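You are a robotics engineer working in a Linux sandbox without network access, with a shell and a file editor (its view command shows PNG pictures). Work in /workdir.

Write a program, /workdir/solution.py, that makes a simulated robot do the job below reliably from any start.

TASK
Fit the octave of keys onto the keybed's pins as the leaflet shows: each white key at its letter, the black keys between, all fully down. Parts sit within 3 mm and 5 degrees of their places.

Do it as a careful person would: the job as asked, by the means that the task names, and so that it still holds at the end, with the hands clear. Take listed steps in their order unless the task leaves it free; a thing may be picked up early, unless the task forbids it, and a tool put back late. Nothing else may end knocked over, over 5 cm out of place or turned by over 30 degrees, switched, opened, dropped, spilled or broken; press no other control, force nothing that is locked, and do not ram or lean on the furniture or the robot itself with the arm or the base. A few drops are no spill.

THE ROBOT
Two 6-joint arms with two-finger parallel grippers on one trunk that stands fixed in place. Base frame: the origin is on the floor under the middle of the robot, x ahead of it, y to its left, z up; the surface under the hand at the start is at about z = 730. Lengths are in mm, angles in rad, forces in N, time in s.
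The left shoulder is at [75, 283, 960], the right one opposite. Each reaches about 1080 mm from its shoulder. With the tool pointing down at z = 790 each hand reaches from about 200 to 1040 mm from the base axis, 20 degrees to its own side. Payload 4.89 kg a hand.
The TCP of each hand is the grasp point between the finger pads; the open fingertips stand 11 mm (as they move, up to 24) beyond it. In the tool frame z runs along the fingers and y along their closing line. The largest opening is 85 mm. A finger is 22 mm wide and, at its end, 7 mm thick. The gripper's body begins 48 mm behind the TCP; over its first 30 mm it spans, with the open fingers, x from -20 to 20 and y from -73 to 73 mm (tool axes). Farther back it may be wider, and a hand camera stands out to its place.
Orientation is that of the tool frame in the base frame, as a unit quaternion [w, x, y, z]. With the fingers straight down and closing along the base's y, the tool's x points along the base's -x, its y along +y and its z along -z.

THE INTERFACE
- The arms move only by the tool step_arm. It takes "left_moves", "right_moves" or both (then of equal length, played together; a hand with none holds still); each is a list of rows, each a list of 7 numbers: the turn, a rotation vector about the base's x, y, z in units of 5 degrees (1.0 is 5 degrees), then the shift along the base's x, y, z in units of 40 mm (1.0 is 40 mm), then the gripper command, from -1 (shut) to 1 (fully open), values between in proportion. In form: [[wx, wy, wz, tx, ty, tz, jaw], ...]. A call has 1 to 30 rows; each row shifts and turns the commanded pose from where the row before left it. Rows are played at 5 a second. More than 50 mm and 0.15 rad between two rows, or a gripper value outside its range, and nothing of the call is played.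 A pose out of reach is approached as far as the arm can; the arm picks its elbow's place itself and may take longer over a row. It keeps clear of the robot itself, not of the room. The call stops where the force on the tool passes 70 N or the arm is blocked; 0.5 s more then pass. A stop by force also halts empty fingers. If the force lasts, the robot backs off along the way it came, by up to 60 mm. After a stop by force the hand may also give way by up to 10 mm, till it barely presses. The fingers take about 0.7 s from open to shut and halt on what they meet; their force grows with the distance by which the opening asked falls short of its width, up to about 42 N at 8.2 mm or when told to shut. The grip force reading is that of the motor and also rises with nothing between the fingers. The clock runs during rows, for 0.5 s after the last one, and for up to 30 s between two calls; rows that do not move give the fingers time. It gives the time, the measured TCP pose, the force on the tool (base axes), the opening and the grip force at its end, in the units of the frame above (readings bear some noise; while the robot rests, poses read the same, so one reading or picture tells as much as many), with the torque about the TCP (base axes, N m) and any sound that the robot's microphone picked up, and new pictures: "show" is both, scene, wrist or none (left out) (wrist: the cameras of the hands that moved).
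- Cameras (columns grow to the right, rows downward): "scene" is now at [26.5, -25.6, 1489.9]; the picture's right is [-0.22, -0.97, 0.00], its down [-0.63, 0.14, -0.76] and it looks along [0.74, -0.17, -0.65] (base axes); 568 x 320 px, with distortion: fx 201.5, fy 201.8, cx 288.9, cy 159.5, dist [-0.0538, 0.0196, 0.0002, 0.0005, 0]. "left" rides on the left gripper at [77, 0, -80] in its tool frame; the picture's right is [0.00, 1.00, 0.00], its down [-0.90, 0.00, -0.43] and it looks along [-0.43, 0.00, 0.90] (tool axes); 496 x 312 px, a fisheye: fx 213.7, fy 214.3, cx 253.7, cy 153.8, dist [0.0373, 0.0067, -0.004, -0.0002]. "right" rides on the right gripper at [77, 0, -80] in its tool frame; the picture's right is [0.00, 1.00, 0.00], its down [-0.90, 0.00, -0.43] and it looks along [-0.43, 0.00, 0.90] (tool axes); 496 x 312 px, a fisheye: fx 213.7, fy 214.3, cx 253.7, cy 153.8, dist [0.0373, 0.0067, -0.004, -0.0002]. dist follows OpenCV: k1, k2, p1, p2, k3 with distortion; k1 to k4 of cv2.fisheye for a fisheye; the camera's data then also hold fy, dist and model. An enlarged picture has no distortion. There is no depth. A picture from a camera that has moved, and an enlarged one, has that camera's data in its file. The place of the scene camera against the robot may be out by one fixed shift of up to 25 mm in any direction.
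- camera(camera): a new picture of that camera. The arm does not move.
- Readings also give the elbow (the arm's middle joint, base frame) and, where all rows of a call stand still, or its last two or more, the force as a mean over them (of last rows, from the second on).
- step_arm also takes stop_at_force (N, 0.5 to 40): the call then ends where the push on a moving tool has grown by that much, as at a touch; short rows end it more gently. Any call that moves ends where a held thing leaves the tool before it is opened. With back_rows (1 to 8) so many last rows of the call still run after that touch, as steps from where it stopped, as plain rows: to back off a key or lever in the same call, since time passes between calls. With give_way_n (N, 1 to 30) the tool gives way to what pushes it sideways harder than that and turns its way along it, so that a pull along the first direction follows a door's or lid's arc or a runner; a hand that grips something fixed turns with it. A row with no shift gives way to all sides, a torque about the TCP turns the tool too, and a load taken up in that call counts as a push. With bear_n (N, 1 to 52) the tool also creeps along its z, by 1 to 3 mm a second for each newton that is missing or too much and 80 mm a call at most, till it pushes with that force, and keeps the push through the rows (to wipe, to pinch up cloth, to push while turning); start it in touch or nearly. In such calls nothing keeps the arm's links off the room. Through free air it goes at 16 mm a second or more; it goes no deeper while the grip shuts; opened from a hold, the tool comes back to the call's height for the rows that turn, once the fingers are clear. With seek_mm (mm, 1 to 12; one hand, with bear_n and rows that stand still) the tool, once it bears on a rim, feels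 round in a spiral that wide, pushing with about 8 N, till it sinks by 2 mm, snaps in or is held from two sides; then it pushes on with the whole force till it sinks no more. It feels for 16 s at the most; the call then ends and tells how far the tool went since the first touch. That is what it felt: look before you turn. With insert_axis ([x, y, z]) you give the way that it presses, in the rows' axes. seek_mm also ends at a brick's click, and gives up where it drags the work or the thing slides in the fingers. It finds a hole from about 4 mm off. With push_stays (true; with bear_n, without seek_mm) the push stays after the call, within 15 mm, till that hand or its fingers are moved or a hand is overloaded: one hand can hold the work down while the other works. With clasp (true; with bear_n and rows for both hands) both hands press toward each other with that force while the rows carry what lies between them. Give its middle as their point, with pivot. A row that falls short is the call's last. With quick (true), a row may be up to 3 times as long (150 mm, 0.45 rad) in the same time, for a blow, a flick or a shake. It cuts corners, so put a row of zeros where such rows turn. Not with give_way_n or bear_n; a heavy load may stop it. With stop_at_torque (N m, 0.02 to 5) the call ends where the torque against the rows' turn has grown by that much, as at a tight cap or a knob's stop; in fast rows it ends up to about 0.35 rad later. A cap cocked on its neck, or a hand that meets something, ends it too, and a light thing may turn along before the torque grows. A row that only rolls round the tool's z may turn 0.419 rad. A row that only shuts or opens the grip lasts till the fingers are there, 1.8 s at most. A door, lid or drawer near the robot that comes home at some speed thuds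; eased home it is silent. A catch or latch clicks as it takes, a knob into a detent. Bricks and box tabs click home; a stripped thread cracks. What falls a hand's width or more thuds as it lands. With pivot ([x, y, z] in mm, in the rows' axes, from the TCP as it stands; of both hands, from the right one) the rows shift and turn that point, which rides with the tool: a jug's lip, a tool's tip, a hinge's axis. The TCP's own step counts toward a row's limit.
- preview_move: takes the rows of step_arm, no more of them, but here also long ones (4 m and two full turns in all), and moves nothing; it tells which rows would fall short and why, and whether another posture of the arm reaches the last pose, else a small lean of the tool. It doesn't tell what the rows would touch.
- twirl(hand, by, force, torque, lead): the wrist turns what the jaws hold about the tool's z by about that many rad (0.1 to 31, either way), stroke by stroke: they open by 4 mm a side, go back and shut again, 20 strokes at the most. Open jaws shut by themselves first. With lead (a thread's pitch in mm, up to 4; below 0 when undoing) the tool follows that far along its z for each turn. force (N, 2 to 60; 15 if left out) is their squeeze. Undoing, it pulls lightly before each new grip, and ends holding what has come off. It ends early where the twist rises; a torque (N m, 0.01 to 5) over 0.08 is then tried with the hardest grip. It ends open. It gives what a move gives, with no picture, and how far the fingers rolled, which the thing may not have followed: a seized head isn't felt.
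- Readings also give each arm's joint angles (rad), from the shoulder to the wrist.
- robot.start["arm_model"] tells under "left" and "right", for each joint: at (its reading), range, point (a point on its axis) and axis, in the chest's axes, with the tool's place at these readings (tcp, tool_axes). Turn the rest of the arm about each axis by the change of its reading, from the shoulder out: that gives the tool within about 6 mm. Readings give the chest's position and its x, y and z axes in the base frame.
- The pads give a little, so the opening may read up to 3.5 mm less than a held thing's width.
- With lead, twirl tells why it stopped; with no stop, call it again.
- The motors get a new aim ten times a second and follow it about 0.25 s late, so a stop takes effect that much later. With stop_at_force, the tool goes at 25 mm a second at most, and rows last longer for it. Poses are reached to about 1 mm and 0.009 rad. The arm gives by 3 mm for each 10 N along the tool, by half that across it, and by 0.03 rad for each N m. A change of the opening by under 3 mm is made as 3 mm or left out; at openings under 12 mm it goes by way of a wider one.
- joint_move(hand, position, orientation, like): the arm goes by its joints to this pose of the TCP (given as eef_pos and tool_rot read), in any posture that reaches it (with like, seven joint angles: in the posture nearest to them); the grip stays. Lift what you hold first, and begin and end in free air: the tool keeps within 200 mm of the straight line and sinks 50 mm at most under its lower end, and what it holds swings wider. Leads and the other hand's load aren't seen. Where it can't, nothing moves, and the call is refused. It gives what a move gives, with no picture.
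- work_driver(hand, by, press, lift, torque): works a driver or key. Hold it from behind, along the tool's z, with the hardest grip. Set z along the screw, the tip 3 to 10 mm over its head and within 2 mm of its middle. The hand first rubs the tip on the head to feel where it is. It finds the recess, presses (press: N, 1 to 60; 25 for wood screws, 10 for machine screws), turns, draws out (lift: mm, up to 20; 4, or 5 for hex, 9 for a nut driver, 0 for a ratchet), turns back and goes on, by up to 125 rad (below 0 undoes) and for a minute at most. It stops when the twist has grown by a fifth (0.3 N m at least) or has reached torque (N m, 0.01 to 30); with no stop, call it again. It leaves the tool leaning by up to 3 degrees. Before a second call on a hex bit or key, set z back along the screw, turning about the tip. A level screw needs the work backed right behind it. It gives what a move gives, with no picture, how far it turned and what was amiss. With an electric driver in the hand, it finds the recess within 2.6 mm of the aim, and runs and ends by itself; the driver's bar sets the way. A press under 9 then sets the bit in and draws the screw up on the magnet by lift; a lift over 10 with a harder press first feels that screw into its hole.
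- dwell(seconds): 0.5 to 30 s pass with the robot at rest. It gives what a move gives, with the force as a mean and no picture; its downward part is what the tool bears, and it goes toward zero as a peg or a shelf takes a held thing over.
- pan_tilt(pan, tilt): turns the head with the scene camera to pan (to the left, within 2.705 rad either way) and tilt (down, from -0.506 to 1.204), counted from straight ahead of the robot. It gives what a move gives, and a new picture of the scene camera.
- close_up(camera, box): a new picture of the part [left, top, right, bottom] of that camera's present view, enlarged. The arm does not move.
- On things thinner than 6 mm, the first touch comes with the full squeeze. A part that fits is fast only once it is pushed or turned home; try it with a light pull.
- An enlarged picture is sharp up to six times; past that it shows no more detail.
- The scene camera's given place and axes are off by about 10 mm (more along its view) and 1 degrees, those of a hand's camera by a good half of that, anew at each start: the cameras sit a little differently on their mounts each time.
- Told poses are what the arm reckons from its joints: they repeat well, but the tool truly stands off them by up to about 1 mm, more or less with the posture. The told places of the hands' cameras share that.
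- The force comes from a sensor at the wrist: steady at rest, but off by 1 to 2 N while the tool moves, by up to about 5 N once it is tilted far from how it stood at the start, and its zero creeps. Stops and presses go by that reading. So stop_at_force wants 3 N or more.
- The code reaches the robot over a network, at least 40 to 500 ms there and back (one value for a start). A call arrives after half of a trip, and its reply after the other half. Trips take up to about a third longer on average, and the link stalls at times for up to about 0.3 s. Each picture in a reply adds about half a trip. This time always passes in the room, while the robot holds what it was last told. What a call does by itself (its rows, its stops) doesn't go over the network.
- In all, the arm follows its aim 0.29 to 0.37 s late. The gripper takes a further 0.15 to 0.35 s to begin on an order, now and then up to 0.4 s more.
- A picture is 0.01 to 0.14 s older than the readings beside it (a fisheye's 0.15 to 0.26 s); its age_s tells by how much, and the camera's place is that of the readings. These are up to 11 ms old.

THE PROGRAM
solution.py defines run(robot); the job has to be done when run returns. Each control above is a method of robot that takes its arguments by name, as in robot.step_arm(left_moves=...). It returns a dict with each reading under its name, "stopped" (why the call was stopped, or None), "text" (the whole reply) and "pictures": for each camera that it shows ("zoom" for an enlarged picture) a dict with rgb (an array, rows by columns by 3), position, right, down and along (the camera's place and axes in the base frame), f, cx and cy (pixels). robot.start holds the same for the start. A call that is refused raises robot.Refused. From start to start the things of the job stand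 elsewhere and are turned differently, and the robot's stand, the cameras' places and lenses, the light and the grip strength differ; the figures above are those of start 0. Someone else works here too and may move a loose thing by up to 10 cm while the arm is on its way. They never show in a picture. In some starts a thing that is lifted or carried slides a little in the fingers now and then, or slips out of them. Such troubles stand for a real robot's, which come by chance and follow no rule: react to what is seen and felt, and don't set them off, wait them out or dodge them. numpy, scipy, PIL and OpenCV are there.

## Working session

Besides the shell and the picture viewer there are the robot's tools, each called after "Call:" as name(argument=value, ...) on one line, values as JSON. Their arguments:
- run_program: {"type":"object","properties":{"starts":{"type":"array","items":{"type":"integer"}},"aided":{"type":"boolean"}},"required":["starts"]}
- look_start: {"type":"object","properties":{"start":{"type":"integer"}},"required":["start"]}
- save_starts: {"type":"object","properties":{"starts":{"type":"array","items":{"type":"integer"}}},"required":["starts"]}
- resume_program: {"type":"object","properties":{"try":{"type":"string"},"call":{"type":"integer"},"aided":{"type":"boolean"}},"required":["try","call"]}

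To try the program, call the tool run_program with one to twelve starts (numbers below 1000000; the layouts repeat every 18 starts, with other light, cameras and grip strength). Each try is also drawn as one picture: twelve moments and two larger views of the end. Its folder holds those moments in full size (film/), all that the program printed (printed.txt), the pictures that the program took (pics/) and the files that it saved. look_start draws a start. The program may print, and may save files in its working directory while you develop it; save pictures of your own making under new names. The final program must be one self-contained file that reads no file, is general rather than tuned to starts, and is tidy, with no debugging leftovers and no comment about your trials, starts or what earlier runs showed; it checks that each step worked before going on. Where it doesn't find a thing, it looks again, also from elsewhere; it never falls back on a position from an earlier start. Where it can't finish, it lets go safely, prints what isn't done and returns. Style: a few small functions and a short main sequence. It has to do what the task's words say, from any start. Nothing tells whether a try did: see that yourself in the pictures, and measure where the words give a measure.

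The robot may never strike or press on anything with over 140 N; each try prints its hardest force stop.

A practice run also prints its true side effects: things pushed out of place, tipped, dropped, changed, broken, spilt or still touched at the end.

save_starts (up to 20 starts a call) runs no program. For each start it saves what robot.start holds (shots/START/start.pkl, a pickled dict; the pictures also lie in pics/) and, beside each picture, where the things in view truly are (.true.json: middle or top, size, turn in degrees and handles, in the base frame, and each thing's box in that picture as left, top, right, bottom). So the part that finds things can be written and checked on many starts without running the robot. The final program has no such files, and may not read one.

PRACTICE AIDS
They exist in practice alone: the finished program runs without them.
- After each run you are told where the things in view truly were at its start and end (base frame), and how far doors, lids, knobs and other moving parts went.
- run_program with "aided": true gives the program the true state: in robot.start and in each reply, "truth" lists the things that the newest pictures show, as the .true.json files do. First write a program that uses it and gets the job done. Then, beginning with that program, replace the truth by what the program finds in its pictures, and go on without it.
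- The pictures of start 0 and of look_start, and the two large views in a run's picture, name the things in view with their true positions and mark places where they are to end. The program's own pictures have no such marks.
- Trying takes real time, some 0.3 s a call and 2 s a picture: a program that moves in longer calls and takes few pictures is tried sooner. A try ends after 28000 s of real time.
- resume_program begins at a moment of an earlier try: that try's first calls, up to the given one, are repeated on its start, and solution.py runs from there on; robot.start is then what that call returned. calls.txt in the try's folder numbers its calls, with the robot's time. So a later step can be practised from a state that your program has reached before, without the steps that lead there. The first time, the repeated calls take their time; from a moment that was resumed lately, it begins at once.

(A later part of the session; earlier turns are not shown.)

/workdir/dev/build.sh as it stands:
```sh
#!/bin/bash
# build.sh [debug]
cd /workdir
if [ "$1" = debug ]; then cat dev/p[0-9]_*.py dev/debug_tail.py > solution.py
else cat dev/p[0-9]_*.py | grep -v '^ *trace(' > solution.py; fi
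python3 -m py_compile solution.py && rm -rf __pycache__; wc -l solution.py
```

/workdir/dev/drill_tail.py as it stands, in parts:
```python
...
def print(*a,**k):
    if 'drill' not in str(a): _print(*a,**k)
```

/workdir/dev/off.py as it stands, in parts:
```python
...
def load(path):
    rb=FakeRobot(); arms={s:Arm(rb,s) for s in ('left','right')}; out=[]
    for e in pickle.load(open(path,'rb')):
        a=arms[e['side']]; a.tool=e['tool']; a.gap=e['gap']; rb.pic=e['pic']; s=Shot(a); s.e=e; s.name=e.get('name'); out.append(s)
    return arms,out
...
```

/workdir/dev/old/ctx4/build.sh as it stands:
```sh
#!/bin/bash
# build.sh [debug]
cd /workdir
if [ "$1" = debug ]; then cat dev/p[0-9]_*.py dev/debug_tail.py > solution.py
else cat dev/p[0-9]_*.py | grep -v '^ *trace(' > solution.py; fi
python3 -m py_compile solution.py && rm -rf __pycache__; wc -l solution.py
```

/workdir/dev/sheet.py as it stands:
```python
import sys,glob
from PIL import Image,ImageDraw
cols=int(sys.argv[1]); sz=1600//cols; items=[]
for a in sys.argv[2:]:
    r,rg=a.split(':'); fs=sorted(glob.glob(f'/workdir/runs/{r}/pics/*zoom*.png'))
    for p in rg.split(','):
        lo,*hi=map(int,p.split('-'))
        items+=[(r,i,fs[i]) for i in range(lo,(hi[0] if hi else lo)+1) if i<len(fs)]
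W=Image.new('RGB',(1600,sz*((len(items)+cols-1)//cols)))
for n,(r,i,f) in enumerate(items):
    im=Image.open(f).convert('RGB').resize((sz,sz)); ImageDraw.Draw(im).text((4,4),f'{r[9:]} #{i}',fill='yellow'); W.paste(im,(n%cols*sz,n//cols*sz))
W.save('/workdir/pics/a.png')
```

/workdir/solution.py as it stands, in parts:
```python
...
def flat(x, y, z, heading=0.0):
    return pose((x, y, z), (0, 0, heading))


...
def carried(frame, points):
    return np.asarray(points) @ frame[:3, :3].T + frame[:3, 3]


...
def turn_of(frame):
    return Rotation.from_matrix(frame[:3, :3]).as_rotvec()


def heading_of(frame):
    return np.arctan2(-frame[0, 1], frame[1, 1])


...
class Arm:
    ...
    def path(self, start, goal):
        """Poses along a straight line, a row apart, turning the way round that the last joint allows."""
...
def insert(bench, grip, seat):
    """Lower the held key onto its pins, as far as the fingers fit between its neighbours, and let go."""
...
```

View /workdir/pics/a.png

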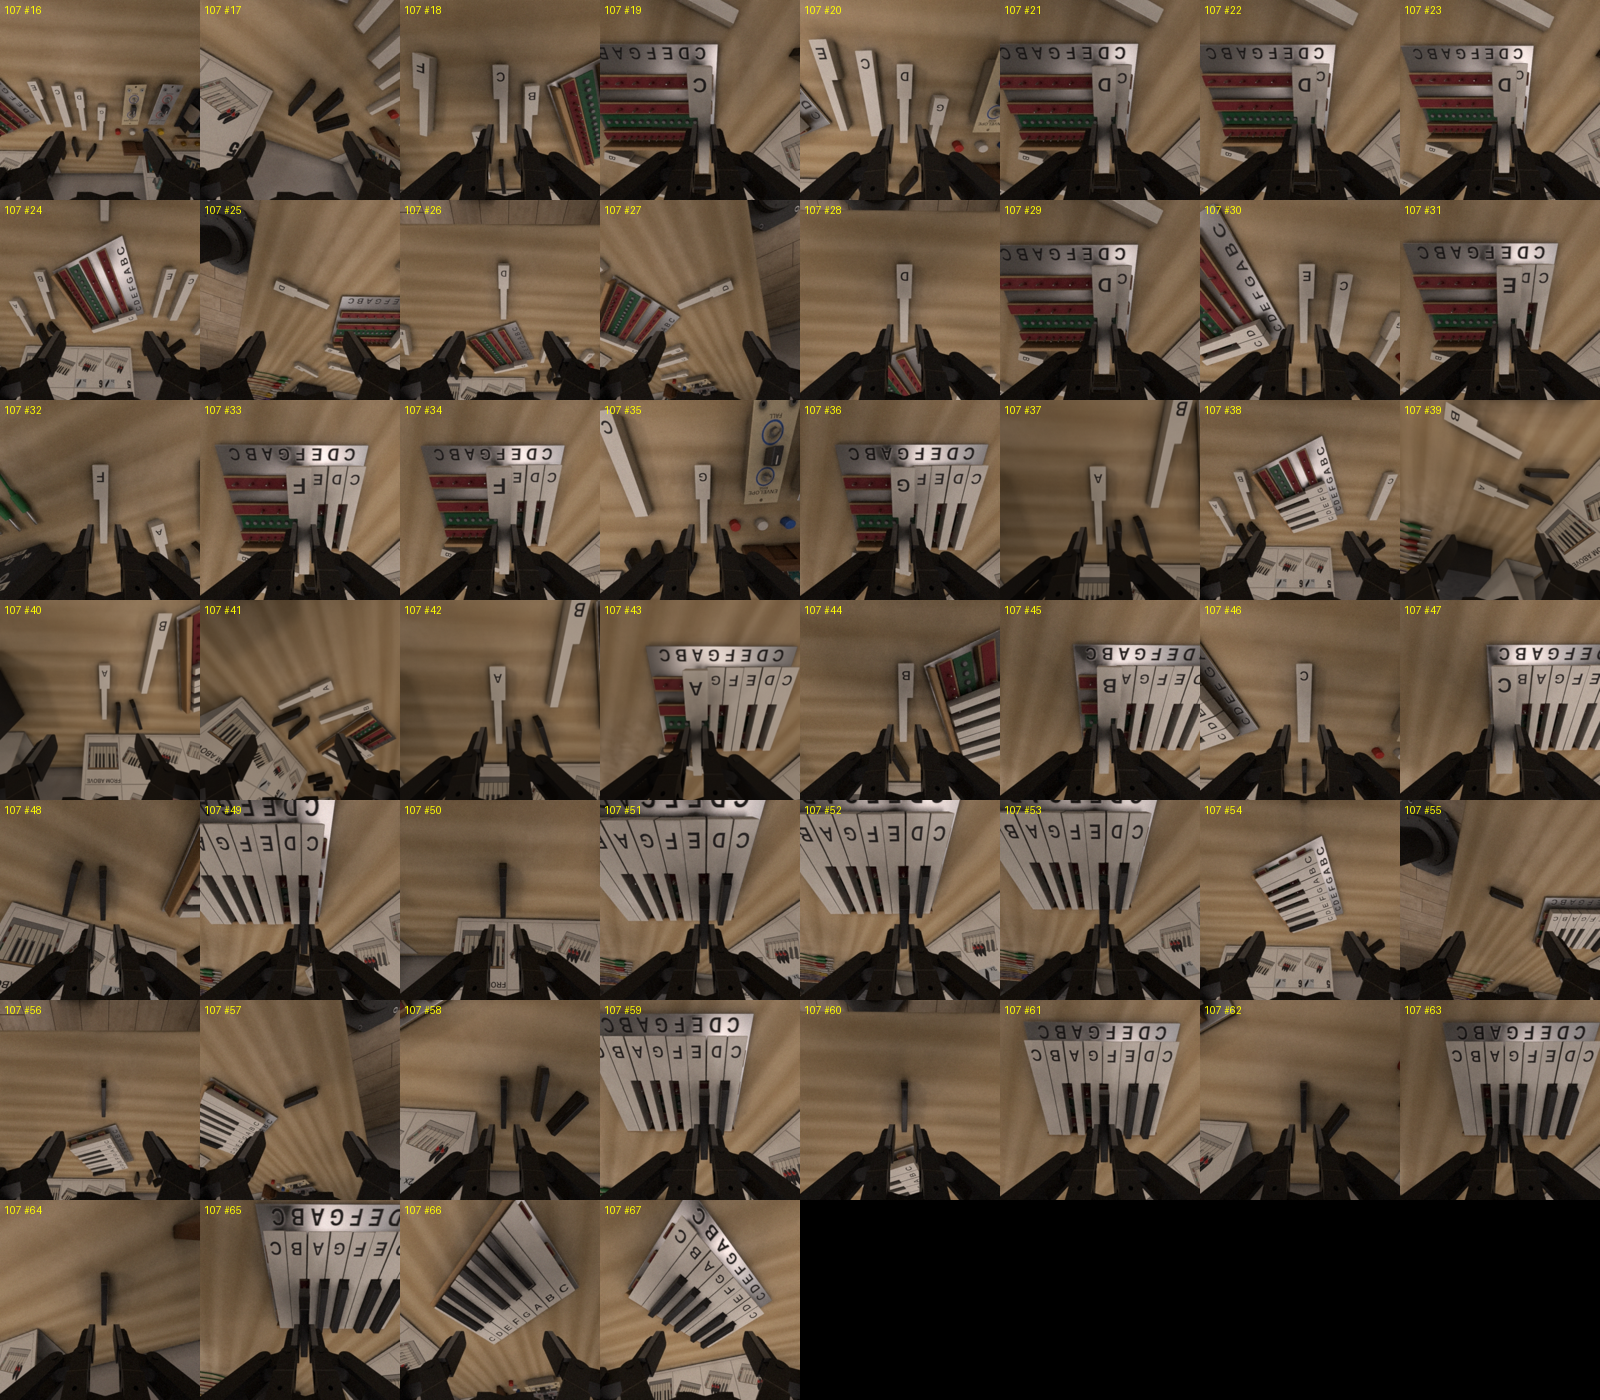

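```bash
cd /workdir; cp solution.py dev/final_018.py; dev/build.sh debug
```

```text
1215 solution.py
```

Call:
run_program(starts=[107,103,108,102], aided=true)

```text
start 107: the program ran to its end; ended at 534 s after 266 calls; force stops 0; side effects: none; picture: runs/019_start107/film.png
truly, at the start (base frame, mm): keybed middle [759.0, 165.0, 746.0], turned -156.0 degrees; low c piano key middle [730.0, -37.0, 740.0], turned -94.0 degrees; white d piano key middle [785.0, 430.0, 740.0], turned -90.0 degrees; white e piano key middle [757.0, 322.0, 740.0], turned -88.0 degrees; white f piano key middle [706.0, -164.0, 740.0], turned -113.0 degrees; white g piano key middle [834.0, 486.0, 740.0], turned -93.0 degrees; white a piano key middle [840.0, -82.0, 740.0], turned -89.0 degrees; white b piano key middle [763.0, 14.0, 740.0], turned -90.0 degrees; high c piano key middle [769.0, 378.0, 740.0], turned -88.0 degrees; black piano key middle [985.0, 443.0, 746.0], turned -115.0 degrees; black piano key middle [950.0, 386.0, 746.0], turned -87.0 degrees; black piano key middle [969.0, 327.0, 746.0], turned -88.0 degrees; black piano key middle [899.0, 3.0, 746.0], turned -67.0 degrees; black piano key middle [910.0, -47.0, 746.0], turned -89.0 degrees; green jack plug middle [654.0, -290.0, 737.0], turned -90.0 degrees; green patchbay lead middle [532.0, -310.0, 733.0]
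truly, at the end (base frame, mm): keybed middle [759.0, 165.0, 746.0], turned -156.0 degrees; low c piano key middle [837.0, 193.0, 759.0], turned -156.0 degrees; white d piano key middle [815.0, 183.0, 759.0], turned -156.0 degrees; white e piano key middle [794.0, 173.0, 759.0], turned -156.0 degrees; white f piano key middle [772.0, 164.0, 759.0], turned -156.0 degrees; white g piano key middle [751.0, 154.0, 759.0], turned -156.0 degrees; white a piano key middle [729.0, 145.0, 759.0], turned -156.0 degrees; white b piano key middle [708.0, 135.0, 759.0], turned -156.0 degrees; high c piano key middle [686.0, 125.0, 759.0], turned -156.0 degrees; black piano key middle [727.0, 115.0, 765.0], turned -156.0 degrees; black piano key middle [751.0, 126.0, 765.0], turned -156.0 degrees; black piano key middle [775.0, 136.0, 765.0], turned -156.0 degrees; black piano key middle [839.0, 165.0, 765.0], turned -156.0 degrees; black piano key middle [813.0, 153.0, 765.0], turned -157.0 degrees; white patchbay lead middle [532.0, -470.0, 733.0]; red patchbay lead middle [524.0, -390.0, 733.0]
   STOPPED stopped in row 6 (left hand): the held thing left the tool; the commanded pose is now the measured one
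With 12 keys fitted: stopped in row 6 (left hand): the held thing left the tool; the commanded pose is now the measured one

start 103: the program ran to its end; ended at 518 s after 275 calls; force stops 0; side effects: none; picture: runs/019_start103/film.png
truly, at the start (base frame, mm): keybed middle [819.0, 77.0, 746.0], turned -87.0 degrees; low c piano key middle [750.0, -130.0, 740.0], turned -94.0 degrees; white d piano key middle [759.0, 330.0, 740.0], turned -84.0 degrees; white e piano key middle [775.0, 226.0, 740.0], turned -88.0 degrees; white f piano key middle [813.0, -258.0, 740.0], turned -100.0 degrees; white g piano key middle [871.0, 381.0, 740.0], turned -90.0 degrees; white a piano key middle [730.0, -186.0, 740.0], turned -86.0 degrees; white b piano key middle [742.0, -78.0, 740.0], turned -93.0 degrees; high c piano key middle [724.0, 282.0, 740.0], turned -89.0 degrees; black piano key middle [895.0, 320.0, 746.0], turned -92.0 degrees; black piano key middle [917.0, 279.0, 746.0], turned -90.0 degrees; black piano key middle [911.0, 249.0, 746.0], turned 86.0 degrees; black piano key middle [874.0, -89.0, 746.0], turned -93.0 degrees; black piano key middle [961.0, -162.0, 746.0], turned -88.0 degrees; green jack plug middle [654.0, -390.0, 737.0], turned -90.0 degrees; envelope module middle [758.0, 475.0, 753.0], turned -89.0 degrees
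truly, at the end (base frame, mm): keybed middle [819.0, 77.0, 746.0], turned -87.0 degrees; low c piano key middle [822.0, 160.0, 759.0], turned -87.0 degrees; white d piano key middle [823.0, 136.0, 759.0], turned -87.0 degrees; white e piano key middle [824.0, 113.0, 759.0], turned -86.0 degrees; white f piano key middle [825.0, 90.0, 759.0], turned -87.0 degrees; white g piano key middle [827.0, 66.0, 759.0], turned -87.0 degrees; white a piano key middle [828.0, 42.0, 759.0], turned -86.0 degrees; white b piano key middle [829.0, 19.0, 759.0], turned -87.0 degrees; high c piano key middle [831.0, -4.0, 759.0], turned -87.0 degrees; black piano key middle [856.0, 30.0, 765.0], turned -87.0 degrees; black piano key middle [849.0, 123.0, 765.0], turned -86.0 degrees; black piano key middle [848.0, 152.0, 765.0], turned -87.0 degrees; black piano key middle [852.0, 82.0, 765.0], turned -86.0 degrees; black piano key middle [854.0, 56.0, 765.0], turned -87.0 degrees; green patchbay lead middle [532.0, -410.0, 733.0]; red patchbay lead middle [524.0, -490.0, 733.0]
   STOPPED stopped in row 2 (left hand): the held thing left the tool; the commanded pose is now the measured one
With 8 keys fitted: stopped in row 2 (left hand): the held thing left the tool; the commanded pose is now the measured one
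   STOPPED stopped in row 2 (right hand): the held thing left the tool; the commanded pose is now the measured one
With 10 keys fitted: stopped in row 2 (right hand): the held thing left the tool; the commanded pose is now the measured one

start 108: the program ran to its end; ended at 538 s after 282 calls; force stops 0; side effects: none; picture: runs/019_start108/film.png
truly, at the start (base frame, mm): keybed middle [807.0, 118.0, 746.0], turned -106.0 degrees; low c piano key middle [722.0, -82.0, 740.0], turned -88.0 degrees; white d piano key middle [780.0, 382.0, 740.0], turned -90.0 degrees; white e piano key middle [783.0, 280.0, 740.0], turned -87.0 degrees; white f piano key middle [806.0, -196.0, 740.0], turned -86.0 degrees; white g piano key middle [826.0, 434.0, 740.0], turned -98.0 degrees; white a piano key middle [800.0, -138.0, 740.0], turned -97.0 degrees; white b piano key middle [763.0, -36.0, 740.0], turned -90.0 degrees; high c piano key middle [770.0, 330.0, 740.0], turned -84.0 degrees; black piano key middle [914.0, 359.0, 746.0], turned -84.0 degrees; black piano key middle [926.0, 320.0, 746.0], turned -92.0 degrees; black piano key middle [923.0, 270.0, 746.0], turned -87.0 degrees; black piano key middle [916.0, -44.0, 746.0], turned -91.0 degrees; black piano key middle [907.0, -87.0, 746.0], turned -82.0 degrees; green patchbay lead middle [532.0, -360.0, 733.0]; green jack plug middle [654.0, -340.0, 737.0], turned -90.0 degrees
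truly, at the end (base frame, mm): keybed middle [807.0, 118.0, 746.0], turned -106.0 degrees; low c piano key middle [837.0, 195.0, 759.0], turned -106.0 degrees; white d piano key middle [830.0, 173.0, 759.0], turned -106.0 degrees; white e piano key middle [823.0, 150.0, 759.0], turned -105.0 degrees; white f piano key middle [817.0, 128.0, 759.0], turned -106.0 degrees; white g piano key middle [811.0, 105.0, 759.0], turned -106.0 degrees; white a piano key middle [805.0, 83.0, 759.0], turned -105.0 degrees; white b piano key middle [799.0, 59.0, 759.0], turned -105.0 degrees; high c piano key middle [792.0, 37.0, 759.0], turned -106.0 degrees; black piano key middle [826.0, 62.0, 765.0], turned -106.0 degrees; black piano key middle [851.0, 152.0, 765.0], turned -106.0 degrees; black piano key middle [859.0, 180.0, 765.0], turned -106.0 degrees; black piano key middle [840.0, 112.0, 765.0], turned -106.0 degrees; black piano key middle [833.0, 87.0, 765.0], turned -106.0 degrees; red patchbay lead middle [524.0, -440.0, 733.0]; green patchbay lead middle [532.0, -360.0, 733.0]
   STOPPED stopped in row 1 (left hand): the held thing left the tool; the commanded pose is now the measured one
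With 0 keys fitted: stopped in row 1 (left hand): the held thing left the tool; the commanded pose is now the measured one
   STOPPED stopped in row 2 (right hand): the held thing left the tool; the commanded pose is now the measured one
With 0 keys fitted: stopped in row 2 (right hand): the held thing left the tool; the commanded pose is now the measured one

start 102: the program ran to its end; ended at 1085 s after 459 calls; force stops 0; side effects: none; picture: runs/019_start102/film.png
truly, at the start (base frame, mm): keybed middle [813.0, 173.0, 746.0], turned 84.0 degrees; low c piano key middle [743.0, -52.0, 740.0], turned -91.0 degrees; white d piano key middle [744.0, 420.0, 740.0], turned -91.0 degrees; white e piano key middle [753.0, 327.0, 740.0], turned -95.0 degrees; white f piano key middle [859.0, -172.0, 740.0], turned -116.0 degrees; white g piano key middle [835.0, 504.0, 740.0], turned -91.0 degrees; white a piano key middle [794.0, -96.0, 740.0], turned -87.0 degrees; white b piano key middle [748.0, 10.0, 740.0], turned -92.0 degrees; high c piano key middle [775.0, 376.0, 740.0], turned -92.0 degrees; black piano key middle [887.0, 440.0, 746.0], turned -109.0 degrees; black piano key middle [906.0, 377.0, 746.0], turned -87.0 degrees; black piano key middle [894.0, 318.0, 746.0], turned -96.0 degrees; black piano key middle [882.0, 15.0, 746.0], turned -84.0 degrees; black piano key middle [968.0, -65.0, 746.0], turned -76.0 degrees; green jack plug middle [654.0, -290.0, 737.0], turned -90.0 degrees; green jack plug middle [654.0, -330.0, 737.0], turned -90.0 degrees
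truly, at the end (base frame, mm): keybed middle [813.0, 173.0, 746.0], turned 84.0 degrees; low c piano key middle [797.0, 91.0, 759.0], turned 83.0 degrees; white d piano key middle [799.0, 115.0, 759.0], turned 83.0 degrees; white e piano key middle [802.0, 139.0, 759.0], turned 84.0 degrees; white f piano key middle [805.0, 162.0, 759.0], turned 83.0 degrees; white g piano key middle [807.0, 185.0, 759.0], turned 84.0 degrees; white a piano key middle [810.0, 208.0, 759.0], turned 84.0 degrees; white b piano key middle [812.0, 232.0, 759.0], turned 84.0 degrees; high c piano key middle [815.0, 255.0, 759.0], turned 84.0 degrees; black piano key middle [782.0, 200.0, 765.0], turned 84.0 degrees; black piano key middle [779.0, 174.0, 765.0], turned 84.0 degrees; black piano key middle [775.0, 132.0, 765.0], turned 84.0 degrees; black piano key middle [772.0, 104.0, 765.0], turned 84.0 degrees; black piano key middle [785.0, 225.0, 765.0], turned 83.0 degrees; white patchbay lead middle [532.0, -470.0, 733.0]; red patchbay lead middle [524.0, -390.0, 733.0]
With 0 keys fitted: the fingers met something
   STOPPED stopped in row 16 (left hand): the held thing left the tool; the commanded pose is now the measured one
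With 2 keys fitted: stopped in row 16 (left hand): the held thing left the tool; the commanded pose is now the measured one
   STOPPED stopped in row 2 (left hand): the held thing left the tool; the commanded pose is now the measured one
With 6 keys fitted: stopped in row 2 (left hand): the held thing left the tool; the commanded pose is now the measured one
With 10 keys fitted: the key would not go onto its pins
   STOPPED stopped in row 2 (left hand): the held thing left the tool; the commanded pose is now the measured one
With 10 keys fitted: stopped in row 2 (left hand): the held thing left the tool; the commanded pose is now the measured one
```

```bash
cd /workdir; cp dev/final_018.py solution.py; md5sum solution.py; for r in runs/017_start* runs/019_start*; do echo $r $(grep -c "down touched=True" $r/trace.txt) / $(grep -c " down " $r/trace.txt); done; grep -h -B1 "down touched=True" runs/019_*/trace.txt runs/017_*/trace.txt | cut -c1-200; echo; grep -v "check" runs/019_start107/trace.txt | grep "calib\|seat\|down" | cut -c1-170
```

```text
81d35e354d078e3bcaf256268580369a  solution.py
runs/017_start51 0 / 13
runs/017_start52 0 / 13
runs/017_start53 1 / 14
runs/017_start54 0 / 13
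runs/017_start55 0 / 13
runs/017_start56 0 / 13
runs/017_start57 1 / 14
runs/017_start58 0 / 13
runs/017_start61 0 / 13
runs/017_start62 0 / 13
runs/017_start63 2 / 15
runs/017_start64 2 / 15
runs/019_start102 3 / 16
runs/019_start103 0 / 13
runs/019_start107 0 / 13
runs/019_start108 0 / 13
 733 seat#68 key=black seen=[4.4 -0.1 -0.3 0.0 -0.0 0.4] agrees=0.94 bed=[0.2 1.4 0.1 0.0 0.0 0.1] sure=0.96 filled=10
 736 down touched=True off=[-0.5 -0.5 23.2 -0.1 0.1 -0.1]
 738 seat#69 key=black seen=[-1.1 -0.0 0.7 0.0 -0.1 0.0] agrees=0.96 bed=[-0.1 1.5 0.1 0.0 0.0 0.2] sure=0.95 filled=10
 741 down touched=True off=[-0.0 0.1 22.0 -0.1 0.2 0.4]
 743 seat#70 key=black seen=[-0.1 -0.0 0.1 0.0 0.1 -0.1] agrees=0.91 bed=[0.0 1.5 0.1 0.0 0.0 0.3] sure=0.94 filled=10
 746 down touched=True off=[-0.2 0.2 22.2 0.2 -0.3 -0.4]
--
 432 seat#46 key=black seen=[0.2 -0.7 -0.1 0.1 0.1 -0.2] agrees=0.96 bed=[0.1 0.2 0.1 -0.0 -0.0 -0.4] sure=0.97 filled=11
 435 down touched=True off=[-0.1 1.0 19.9 0.2 0.3 0.3]
--
 283 seat#29 key=A seen=[0.4 -0.4 -0.0 0.0 0.1 0.1] agrees=0.97 bed=[0.8 -0.3 -0.1 -0.0 0.0 -0.2] sure=0.96 filled=5
 287 down touched=True off=[-0.5 -0.8 12.4 0.1 0.2 0.1]
--
 897 seat#99 key=C (high) seen=[-0.1 0.2 0.3 -0.0 -0.1 0.1] agrees=0.98 bed=[0.1 0.2 -0.1 -0.1 0.0 0.0] sure=0.96 filled=7
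 900 down touched=True off=[0.2 0.9 19.5 -0.1 -0.0 0.2]
--
1017 seat#108 key=black seen=[-0.3 0.1 0.3 0.0 -0.1 -0.0] agrees=0.97 bed=[0.8 -1.0 -0.4 -0.0 -0.1 0.4] sure=0.98 filled=11
1020 down touched=True off=[0.3 -0.2 19.8 -0.0 -0.1 0.3]
--
 135 seat#19 key=C seen=[-0.1 -0.6 0.1 0.0 -0.1 -0.0] agrees=0.73 bed=[-0.2 -1.4 0.2 -0.0 0.0 -0.1] sure=0.95 filled=0
 140 down touched=True off=[-0.2 -0.6 11.9 0.2 -0.7 0.1]
--
 477 seat#41 key=black seen=[0.1 -0.3 0.5 0.0 -0.1 -0.2] agrees=0.95 bed=[0.8 -0.2 -0.1 0.1 -0.0 0.3] sure=0.96 filled=8
 481 down touched=True off=[0.7 -1.1 20.1 -0.4 -0.3 -0.2]

  28 calibrate agrees=[9.7 9.4 9.8 9.6] mount=[-1.5 2.9 -3.0 -0.7 0.2 0.2]
  52 calibrate agrees=[9.6 9.4 9.6 9.5] mount=[6.7 -0.1 -3.9 -0.7 0.8 0.9]
 124 seat#22 key=C seen=[0.4 -0.6 0.2 0.0 -0.1 -0.0] agrees=0.96 bed=[1.0 -0.6 0.2 -0.0 0.0 -0.0] sure=0.94 filled=0
 128 down touched=False off=[0.3 0.2 8.8 -0.1 0.0 0.1]
 152 seat#24 key=D seen=[-0.4 -1.0 -0.6 0.1 0.1 -0.4] agrees=0.91 bed=[1.2 -0.2 0.0 -0.0 0.0 0.1] sure=0.93 filled=1
 155 down touched=False off=[-0.3 0.1 8.5 -0.0 -0.0 -0.1]
 179 seat#26 key=E seen=[-0.1 -0.4 0.3 0.0 -0.3 0.0] agrees=0.94 bed=[1.1 -0.5 0.7 -0.0 0.0 0.0] sure=0.96 filled=2
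 182 down touched=False off=[0.1 0.6 9.0 0.2 -0.0 0.2]
 206 seat#28 key=F seen=[0.0 -1.2 0.1 0.1 -0.1 -0.3] agrees=0.90 bed=[1.3 -0.5 0.6 0.0 0.0 0.1] sure=0.98 filled=3
 210 down touched=False off=[0.1 0.3 8.6 -0.0 -0.2 0.1]
 234 seat#30 key=G seen=[-0.3 -0.8 -0.1 0.0 -0.2 -0.1] agrees=0.87 bed=[1.4 -0.5 0.8 0.1 -0.0 0.0] sure=0.98 filled=4
 238 down touched=False off=[0.0 -0.1 8.7 -0.1 0.1 -0.1]
 265 seat#32 key=A seen=[-0.6 -0.5 0.1 0.0 -0.1 -0.2] agrees=0.91 bed=[0.1 -0.3 0.8 0.1 -0.1 0.2] sure=0.96 filled=5
 269 down touched=False off=[0.1 0.5 8.4 0.2 -0.1 -0.0]
 298 seat#34 key=B seen=[0.8 -0.1 -2.9 0.0 -3.0 -0.0] agrees=0.93 bed=[1.5 -0.5 0.6 0.0 -0.0 0.2] sure=0.95 filled=6
 302 down touched=False off=[0.3 -0.1 8.5 0.0 -0.1 -0.1]
 325 seat#36 key=C (high) seen=[-0.3 -0.6 0.1 0.0 0.0 -0.2] agrees=0.95 bed=[1.6 -0.5 0.7 0.0 0.0 0.2] sure=0.95 filled=7
 329 down touched=False off=[-0.1 -0.1 8.6 -0.0 0.1 0.3]
 354 seat#38 key=black seen=[0.0 -0.1 0.0 0.0 -0.1 0.0] agrees=0.96 bed=[0.7 -0.3 0.3 0.1 -0.1 0.0] sure=0.96 filled=8
 358 down touched=False off=[-0.0 0.0 2.3 -0.1 -0.0 0.0]
 382 seat#40 key=black seen=[0.2 -0.6 -0.1 0.0 0.0 0.0] agrees=0.93 bed=[0.5 -0.4 -0.0 0.1 -0.1 0.1] sure=0.95 filled=9
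 386 down touched=False off=[0.1 0.1 2.2 0.1 -0.2 -0.1]
 410 seat#42 key=black seen=[-0.2 -0.7 0.1 0.0 -0.1 0.2] agrees=0.97 bed=[1.6 -0.1 0.4 0.1 -0.1 0.1] sure=0.96 filled=10
 414 down touched=False off=[-0.0 0.0 1.9 -0.0 0.1 -0.0]
 437 seat#44 key=black seen=[0.1 -0.2 0.4 0.0 -0.1 -0.2] agrees=0.98 bed=[1.4 -0.4 0.4 0.0 -0.1 0.2] sure=0.97 filled=11
 441 down touched=False off=[-0.2 -0.2 2.3 0.2 0.1 0.1]
 508 seat#51 key=black seen=[-0.3 -0.4 0.2 0.0 -0.1 0.1] agrees=0.90 bed=[1.3 -0.3 0.5 0.0 -0.0 0.4] sure=0.97 filled=12
 512 down touched=False off=[-0.4 0.4 2.4 0.1 0.4 0.0]
```

```bash
cd /workdir; grep -v "check" runs/019_start102/trace.txt | cut -c1-190 | awk '$1>0' | sed -n '1,14p;75,125p'
```

```text
  27 calibrate agrees=[9.9 9.9 9.9 9.9] mount=[2.3 0.8 -5.6 -0.0 0.3 0.1]
  51 calibrate agrees=[9.8 9.2 9.8 9.9] mount=[6.4 4.8 -7.6 -0.9 -0.4 -0.1]
  78 survey n=13
  78 plan key=C room=14.33 arm=left face=0 x=0 opening=23.55 suits=True
  86 hover#16 key=C seen=[-1.2 -1.2 -0.1 0.0 0.0 0.4] agrees=0.97
  89 setback why=the fingers met something gap=23.20 at=[741.8 -48.9 774.1]
  99 follow bed=[-0.3 1.1 0.3 -0.0 -0.0 0.2] sure=0.86
 113 lying#20 x=742.10 y=-49.15 key=C n=3 merit=1.05 place=[794.8 -50.3 730.3 3.9 0.0 0.2]
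 113 survey n=13
 113 plan key=C room=14.81 arm=right face=0 x=0 opening=23.55 suits=True
 128 hover#21 key=C seen=[0.4 0.1 -0.4 0.0 0.0 0.1] agrees=0.98
 134 grasp gap=13.60 width=13.55 off=[-0.3 0.1 -0.4 -0.2 0.1 -0.1]
 141 seat#22 key=C seen=[0.0 0.2 -0.1 -0.0 0.0 0.1] agrees=0.97 bed=[0.0 0.6 0.5 -0.0 0.0 0.0] sure=0.95 filled=0
 145 down touched=False off=[-0.0 -0.2 8.3 -0.1 0.0 -0.2]
 541 hover#53 key=C (high) seen=[-0.0 -0.0 -0.3 -0.0 -0.0 -0.0] agrees=0.92
 547 grasp gap=22.30 width=22.30 off=[-0.6 0.2 -0.6 -0.1 0.1 0.0]
 554 seat#54 key=C (high) seen=[0.4 0.1 -0.1 -0.0 0.1 0.0] agrees=0.93 bed=[-0.9 1.6 -0.2 -0.0 0.1 0.2] sure=0.95 filled=7
 558 down touched=False off=[0.4 0.8 9.0 0.2 -0.2 -0.1]
 566 press proud=0.12
 567 plan key=black room=22.06 arm=left face=0 x=0 opening=21.20 suits=True
 573 hover#55 key=black seen=[-1.5 -1.9 -0.2 -0.0 -0.0 0.1] agrees=0.98
 579 grasp gap=10.80 width=11.20 off=[0.2 -0.0 0.4 -0.0 0.0 -0.2]
 586 seat#56 key=black seen=[0.2 0.4 0.3 -0.0 0.0 0.2] agrees=0.98 bed=[0.6 1.1 0.6 -0.0 0.0 0.3] sure=0.96 filled=8
 590 down touched=False off=[0.0 -0.0 1.6 -0.1 0.2 0.0]
 597 press proud=-0.59
 598 plan key=black room=23.20 arm=left face=0 x=0 opening=21.20 suits=False
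 601 hover#57 key=black seen=[-2.0 -0.8 0.1 -0.0 -0.0 0.2] agrees=0.98
 608 grasp gap=10.80 width=11.20 off=[0.2 0.4 0.2 -0.0 0.0 -0.1]
 628 lying#60 x=530.30 y=172.70 key=black n=3 merit=0.94 place=[530.7 173.0 730.5 0.6 0.0 0.3]
 628 plan key=black room=23.85 arm=left face=0 x=0 opening=21.20 suits=True
 646 hover#61 key=black seen=[0.4 0.3 0.0 -0.0 0.0 -0.2] agrees=0.96
 653 grasp gap=10.80 width=11.20 off=[-0.7 0.4 0.8 -0.0 0.1 -0.1]
 660 seat#62 key=black seen=[-0.0 -0.1 0.1 0.0 -0.0 0.1] agrees=0.97 bed=[0.2 1.1 0.2 0.0 0.0 0.4] sure=0.99 filled=9
 664 down touched=False off=[0.6 0.6 2.3 0.0 -0.3 -0.1]
 671 press proud=-0.32
 672 plan key=black room=23.57 arm=left face=0 x=0 opening=21.20 suits=False
 675 hover#63 key=black seen=[-1.0 -0.7 0.0 0.0 -0.0 0.0] agrees=0.95
 681 grasp gap=10.80 width=11.20 off=[0.1 0.3 0.5 -0.1 0.1 0.0]
 701 lying#66 x=530.10 y=173.00 key=black n=3 merit=0.92 place=[530.1 173.2 730.6 0.1 0.0 0.5]
 701 plan key=black room=23.95 arm=left face=0 x=0 opening=21.20 suits=True
 720 hover#67 key=black seen=[0.5 -0.2 -0.1 -0.0 0.0 -0.4] agrees=0.97
 726 grasp gap=10.80 width=11.20 off=[-0.6 0.3 0.5 0.1 0.2 -0.3]
 733 seat#68 key=black seen=[4.4 -0.1 -0.3 0.0 -0.0 0.4] agrees=0.94 bed=[0.2 1.4 0.1 0.0 0.0 0.1] sure=0.96 filled=10
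 736 down touched=True off=[-0.5 -0.5 23.2 -0.1 0.1 -0.1]
 738 seat#69 key=black seen=[-1.1 -0.0 0.7 0.0 -0.1 0.0] agrees=0.96 bed=[-0.1 1.5 0.1 0.0 0.0 0.2] sure=0.95 filled=10
 741 down touched=True off=[-0.0 0.1 22.0 -0.1 0.2 0.4]
 743 seat#70 key=black seen=[-0.1 -0.0 0.1 0.0 0.1 -0.1] agrees=0.91 bed=[0.0 1.5 0.1 0.0 0.0 0.3] sure=0.94 filled=10
 746 down touched=True off=[-0.2 0.2 22.2 0.2 -0.3 -0.4]
 748 setback why=the key would not go onto its pins gap=10.50 at=[783.4 171.9 835.8]
 766 follow bed=[-0.6 1.3 -0.1 0.0 -0.0 0.3] sure=0.88
 777 lying#74 x=526.40 y=172.50 key=black n=3 merit=0.93 place=[525.8 172.7 730.1 0.3 0.0 0.4]
 777 survey n=3
 777 plan key=black room=23.48 arm=left face=0 x=0 opening=21.20 suits=True
 796 hover#75 key=black seen=[-0.1 -0.1 -0.0 -0.0 -0.0 -0.1] agrees=0.96
 802 grasp gap=10.80 width=11.20 off=[-0.1 0.5 -0.3 0.1 0.3 0.3]
 803 setback why=stopped in row 2 (left hand): the held thing left the tool; the commanded pose is now the measured one gap=0.00 at=[524.6 172.3 840.9]
 813 follow bed=[-0.2 1.4 -0.2 0.0 -0.0 0.2] sure=0.88
 825 lying#79 x=524.74 y=172.44 key=black n=3 merit=0.95 place=[502.9 151.3 736.2 -7.0 1.0 1.7]
 825 survey n=3
 825 plan key=black room=6.38 arm=left face=1 x=0 opening=41.50 suits=False
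 840 hover#80 key=black seen=[-0.6 -0.3 0.4 0.0 0.3 -0.0] agrees=0.93
 846 grasp gap=31.60 width=31.50 off=[-0.6 0.5 0.6 -0.2 -0.0 0.2]
 847 hand over heading=180 flip=0 x=-32
 869 grasp gap=10.80 width=11.20 off=[0.5 0.9 -0.5 -0.1 -0.1 0.0]
 906 lying#83 x=497.30 y=173.40 key=black n=3 merit=0.96 place=[530.1 172.3 730.5 0.1 0.0 0.3]
```

```bash
cd /workdir; cat > /tmp/q.py <<'E'
import pickle,sys,numpy as np
sys.path.insert(0,'/workdir'); sys.dont_write_bytecode=True
import solution as S
np.set_printoptions(precision=1,suppress=True)
L=pickle.load(open('/workdir/runs/019_start102/log.pkl','rb'))
for i in (56,62,68,69,70):
    e=L[i]; held=e['seen']; mid=S.carried(held,(0,0,15.75))
    T=e['truth']; T=T['things'] if isinstance(T,dict) else T
    t=min((t for t in T if 'black' in t['name']),key=lambda t:np.linalg.norm(np.array(t['centre'])-mid))
    b=[t for t in T if t['name']=='keybed']
    print(i,'est',mid,S.turn_of(S.flat(0,0,0,-S.heading_of(held))@held)/S.DEG,'true',t['centre'],t['yaw'],t['tilt'],'tool',e['tool'][:3,3],'tilt %.0f'%np.degrees(np.arccos(-e['tool'][2,2])), 'bed',S.carried(e['bed'],(0,0,16)),b and b[0]['centre'])
E
python3 /tmp/q.py; python3 dev/sheet.py 3 019_start102:62,67-71
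```

```text
56 est [771.1 103.4 810.3] [0.2 0.  0. ] true [772.0, 105.0, 810.0] 84.0 0 tool [773.2 103.6 840.3] tilt 5 bed [811.8 171.7 746.5] [813.0, 173.0, 746.0]
62 est [774.5 131.7 811.5] [0.1 0.1 0. ] true [775.0, 133.0, 811.0] 83.0 0 tool [775.1 132.  840.4] tilt 0 bed [812.2 171.6 746.2] [813.0, 173.0, 746.0]
68 est [774.8 175.1 810.9] [-0.3  0.2 -0. ] true [780.0, 176.0, 806.0] 84.0 0 tool [779.6 174.7 840.5] tilt 0 bed [812.1 171.3 746. ] [813.0, 173.0, 746.0]
69 est [779.5 173.7 823.6] [ 0.2 -0.4 -0. ] true [784.0, 175.0, 818.0] 84.0 3 tool [783.5 173.5 852.5] tilt 1 bed [812.4 171.2 746.1] [813.0, 173.0, 746.0]
70 est [779.1 174.5 835.5] [ 0.2 -0.3 -0. ] true [784.0, 175.0, 830.0] 84.0 4 tool [783.  174.3 864.2] tilt 1 bed [812.3 171.2 746. ] [813.0, 173.0, 746.0]
```

View /workdir/pics/a.png

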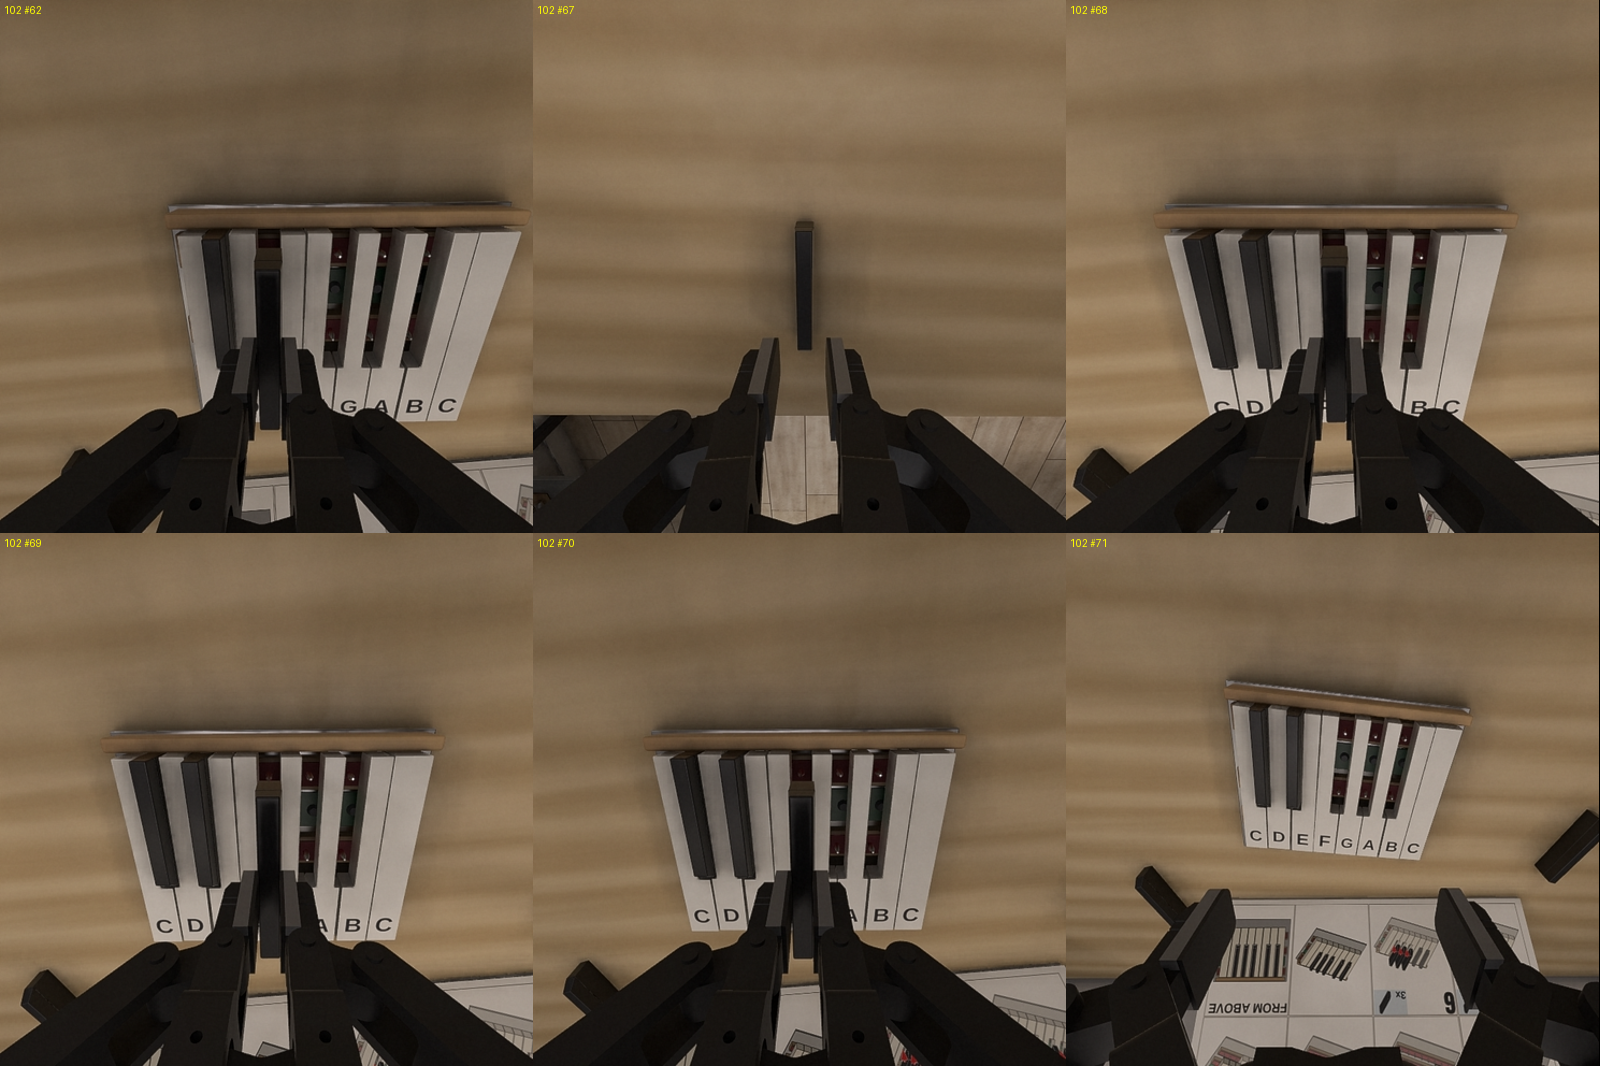

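```bash
cd /workdir; python3 dev/sheet.py 10 018_start103:14-23 018_start108:14-23 018_start106:22-41 018_start102:28-67
```

```text
(no output)
```

View /workdir/pics/a.png

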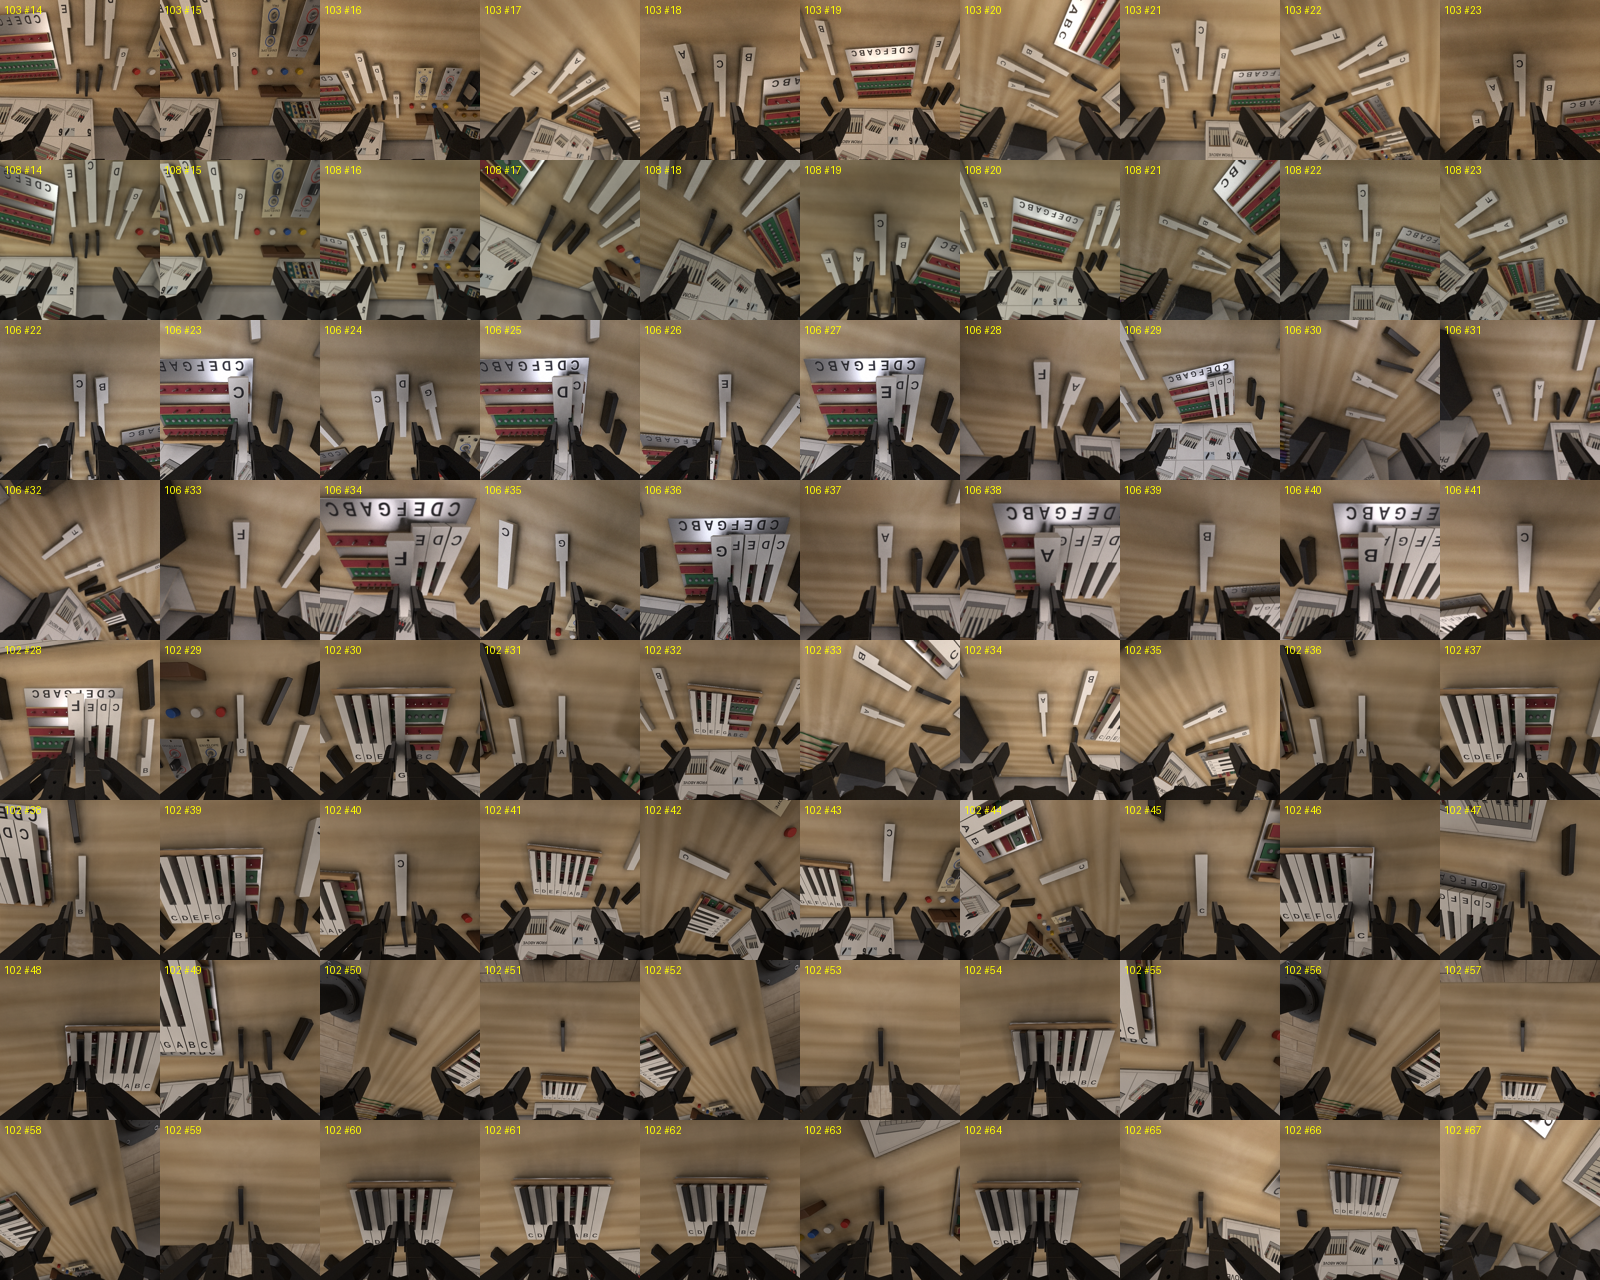

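```bash
cd /workdir; md5sum solution.py runs/018_start100/solution.py
```

```text
81d35e354d078e3bcaf256268580369a  solution.py
81d35e354d078e3bcaf256268580369a  runs/018_start100/solution.py
```

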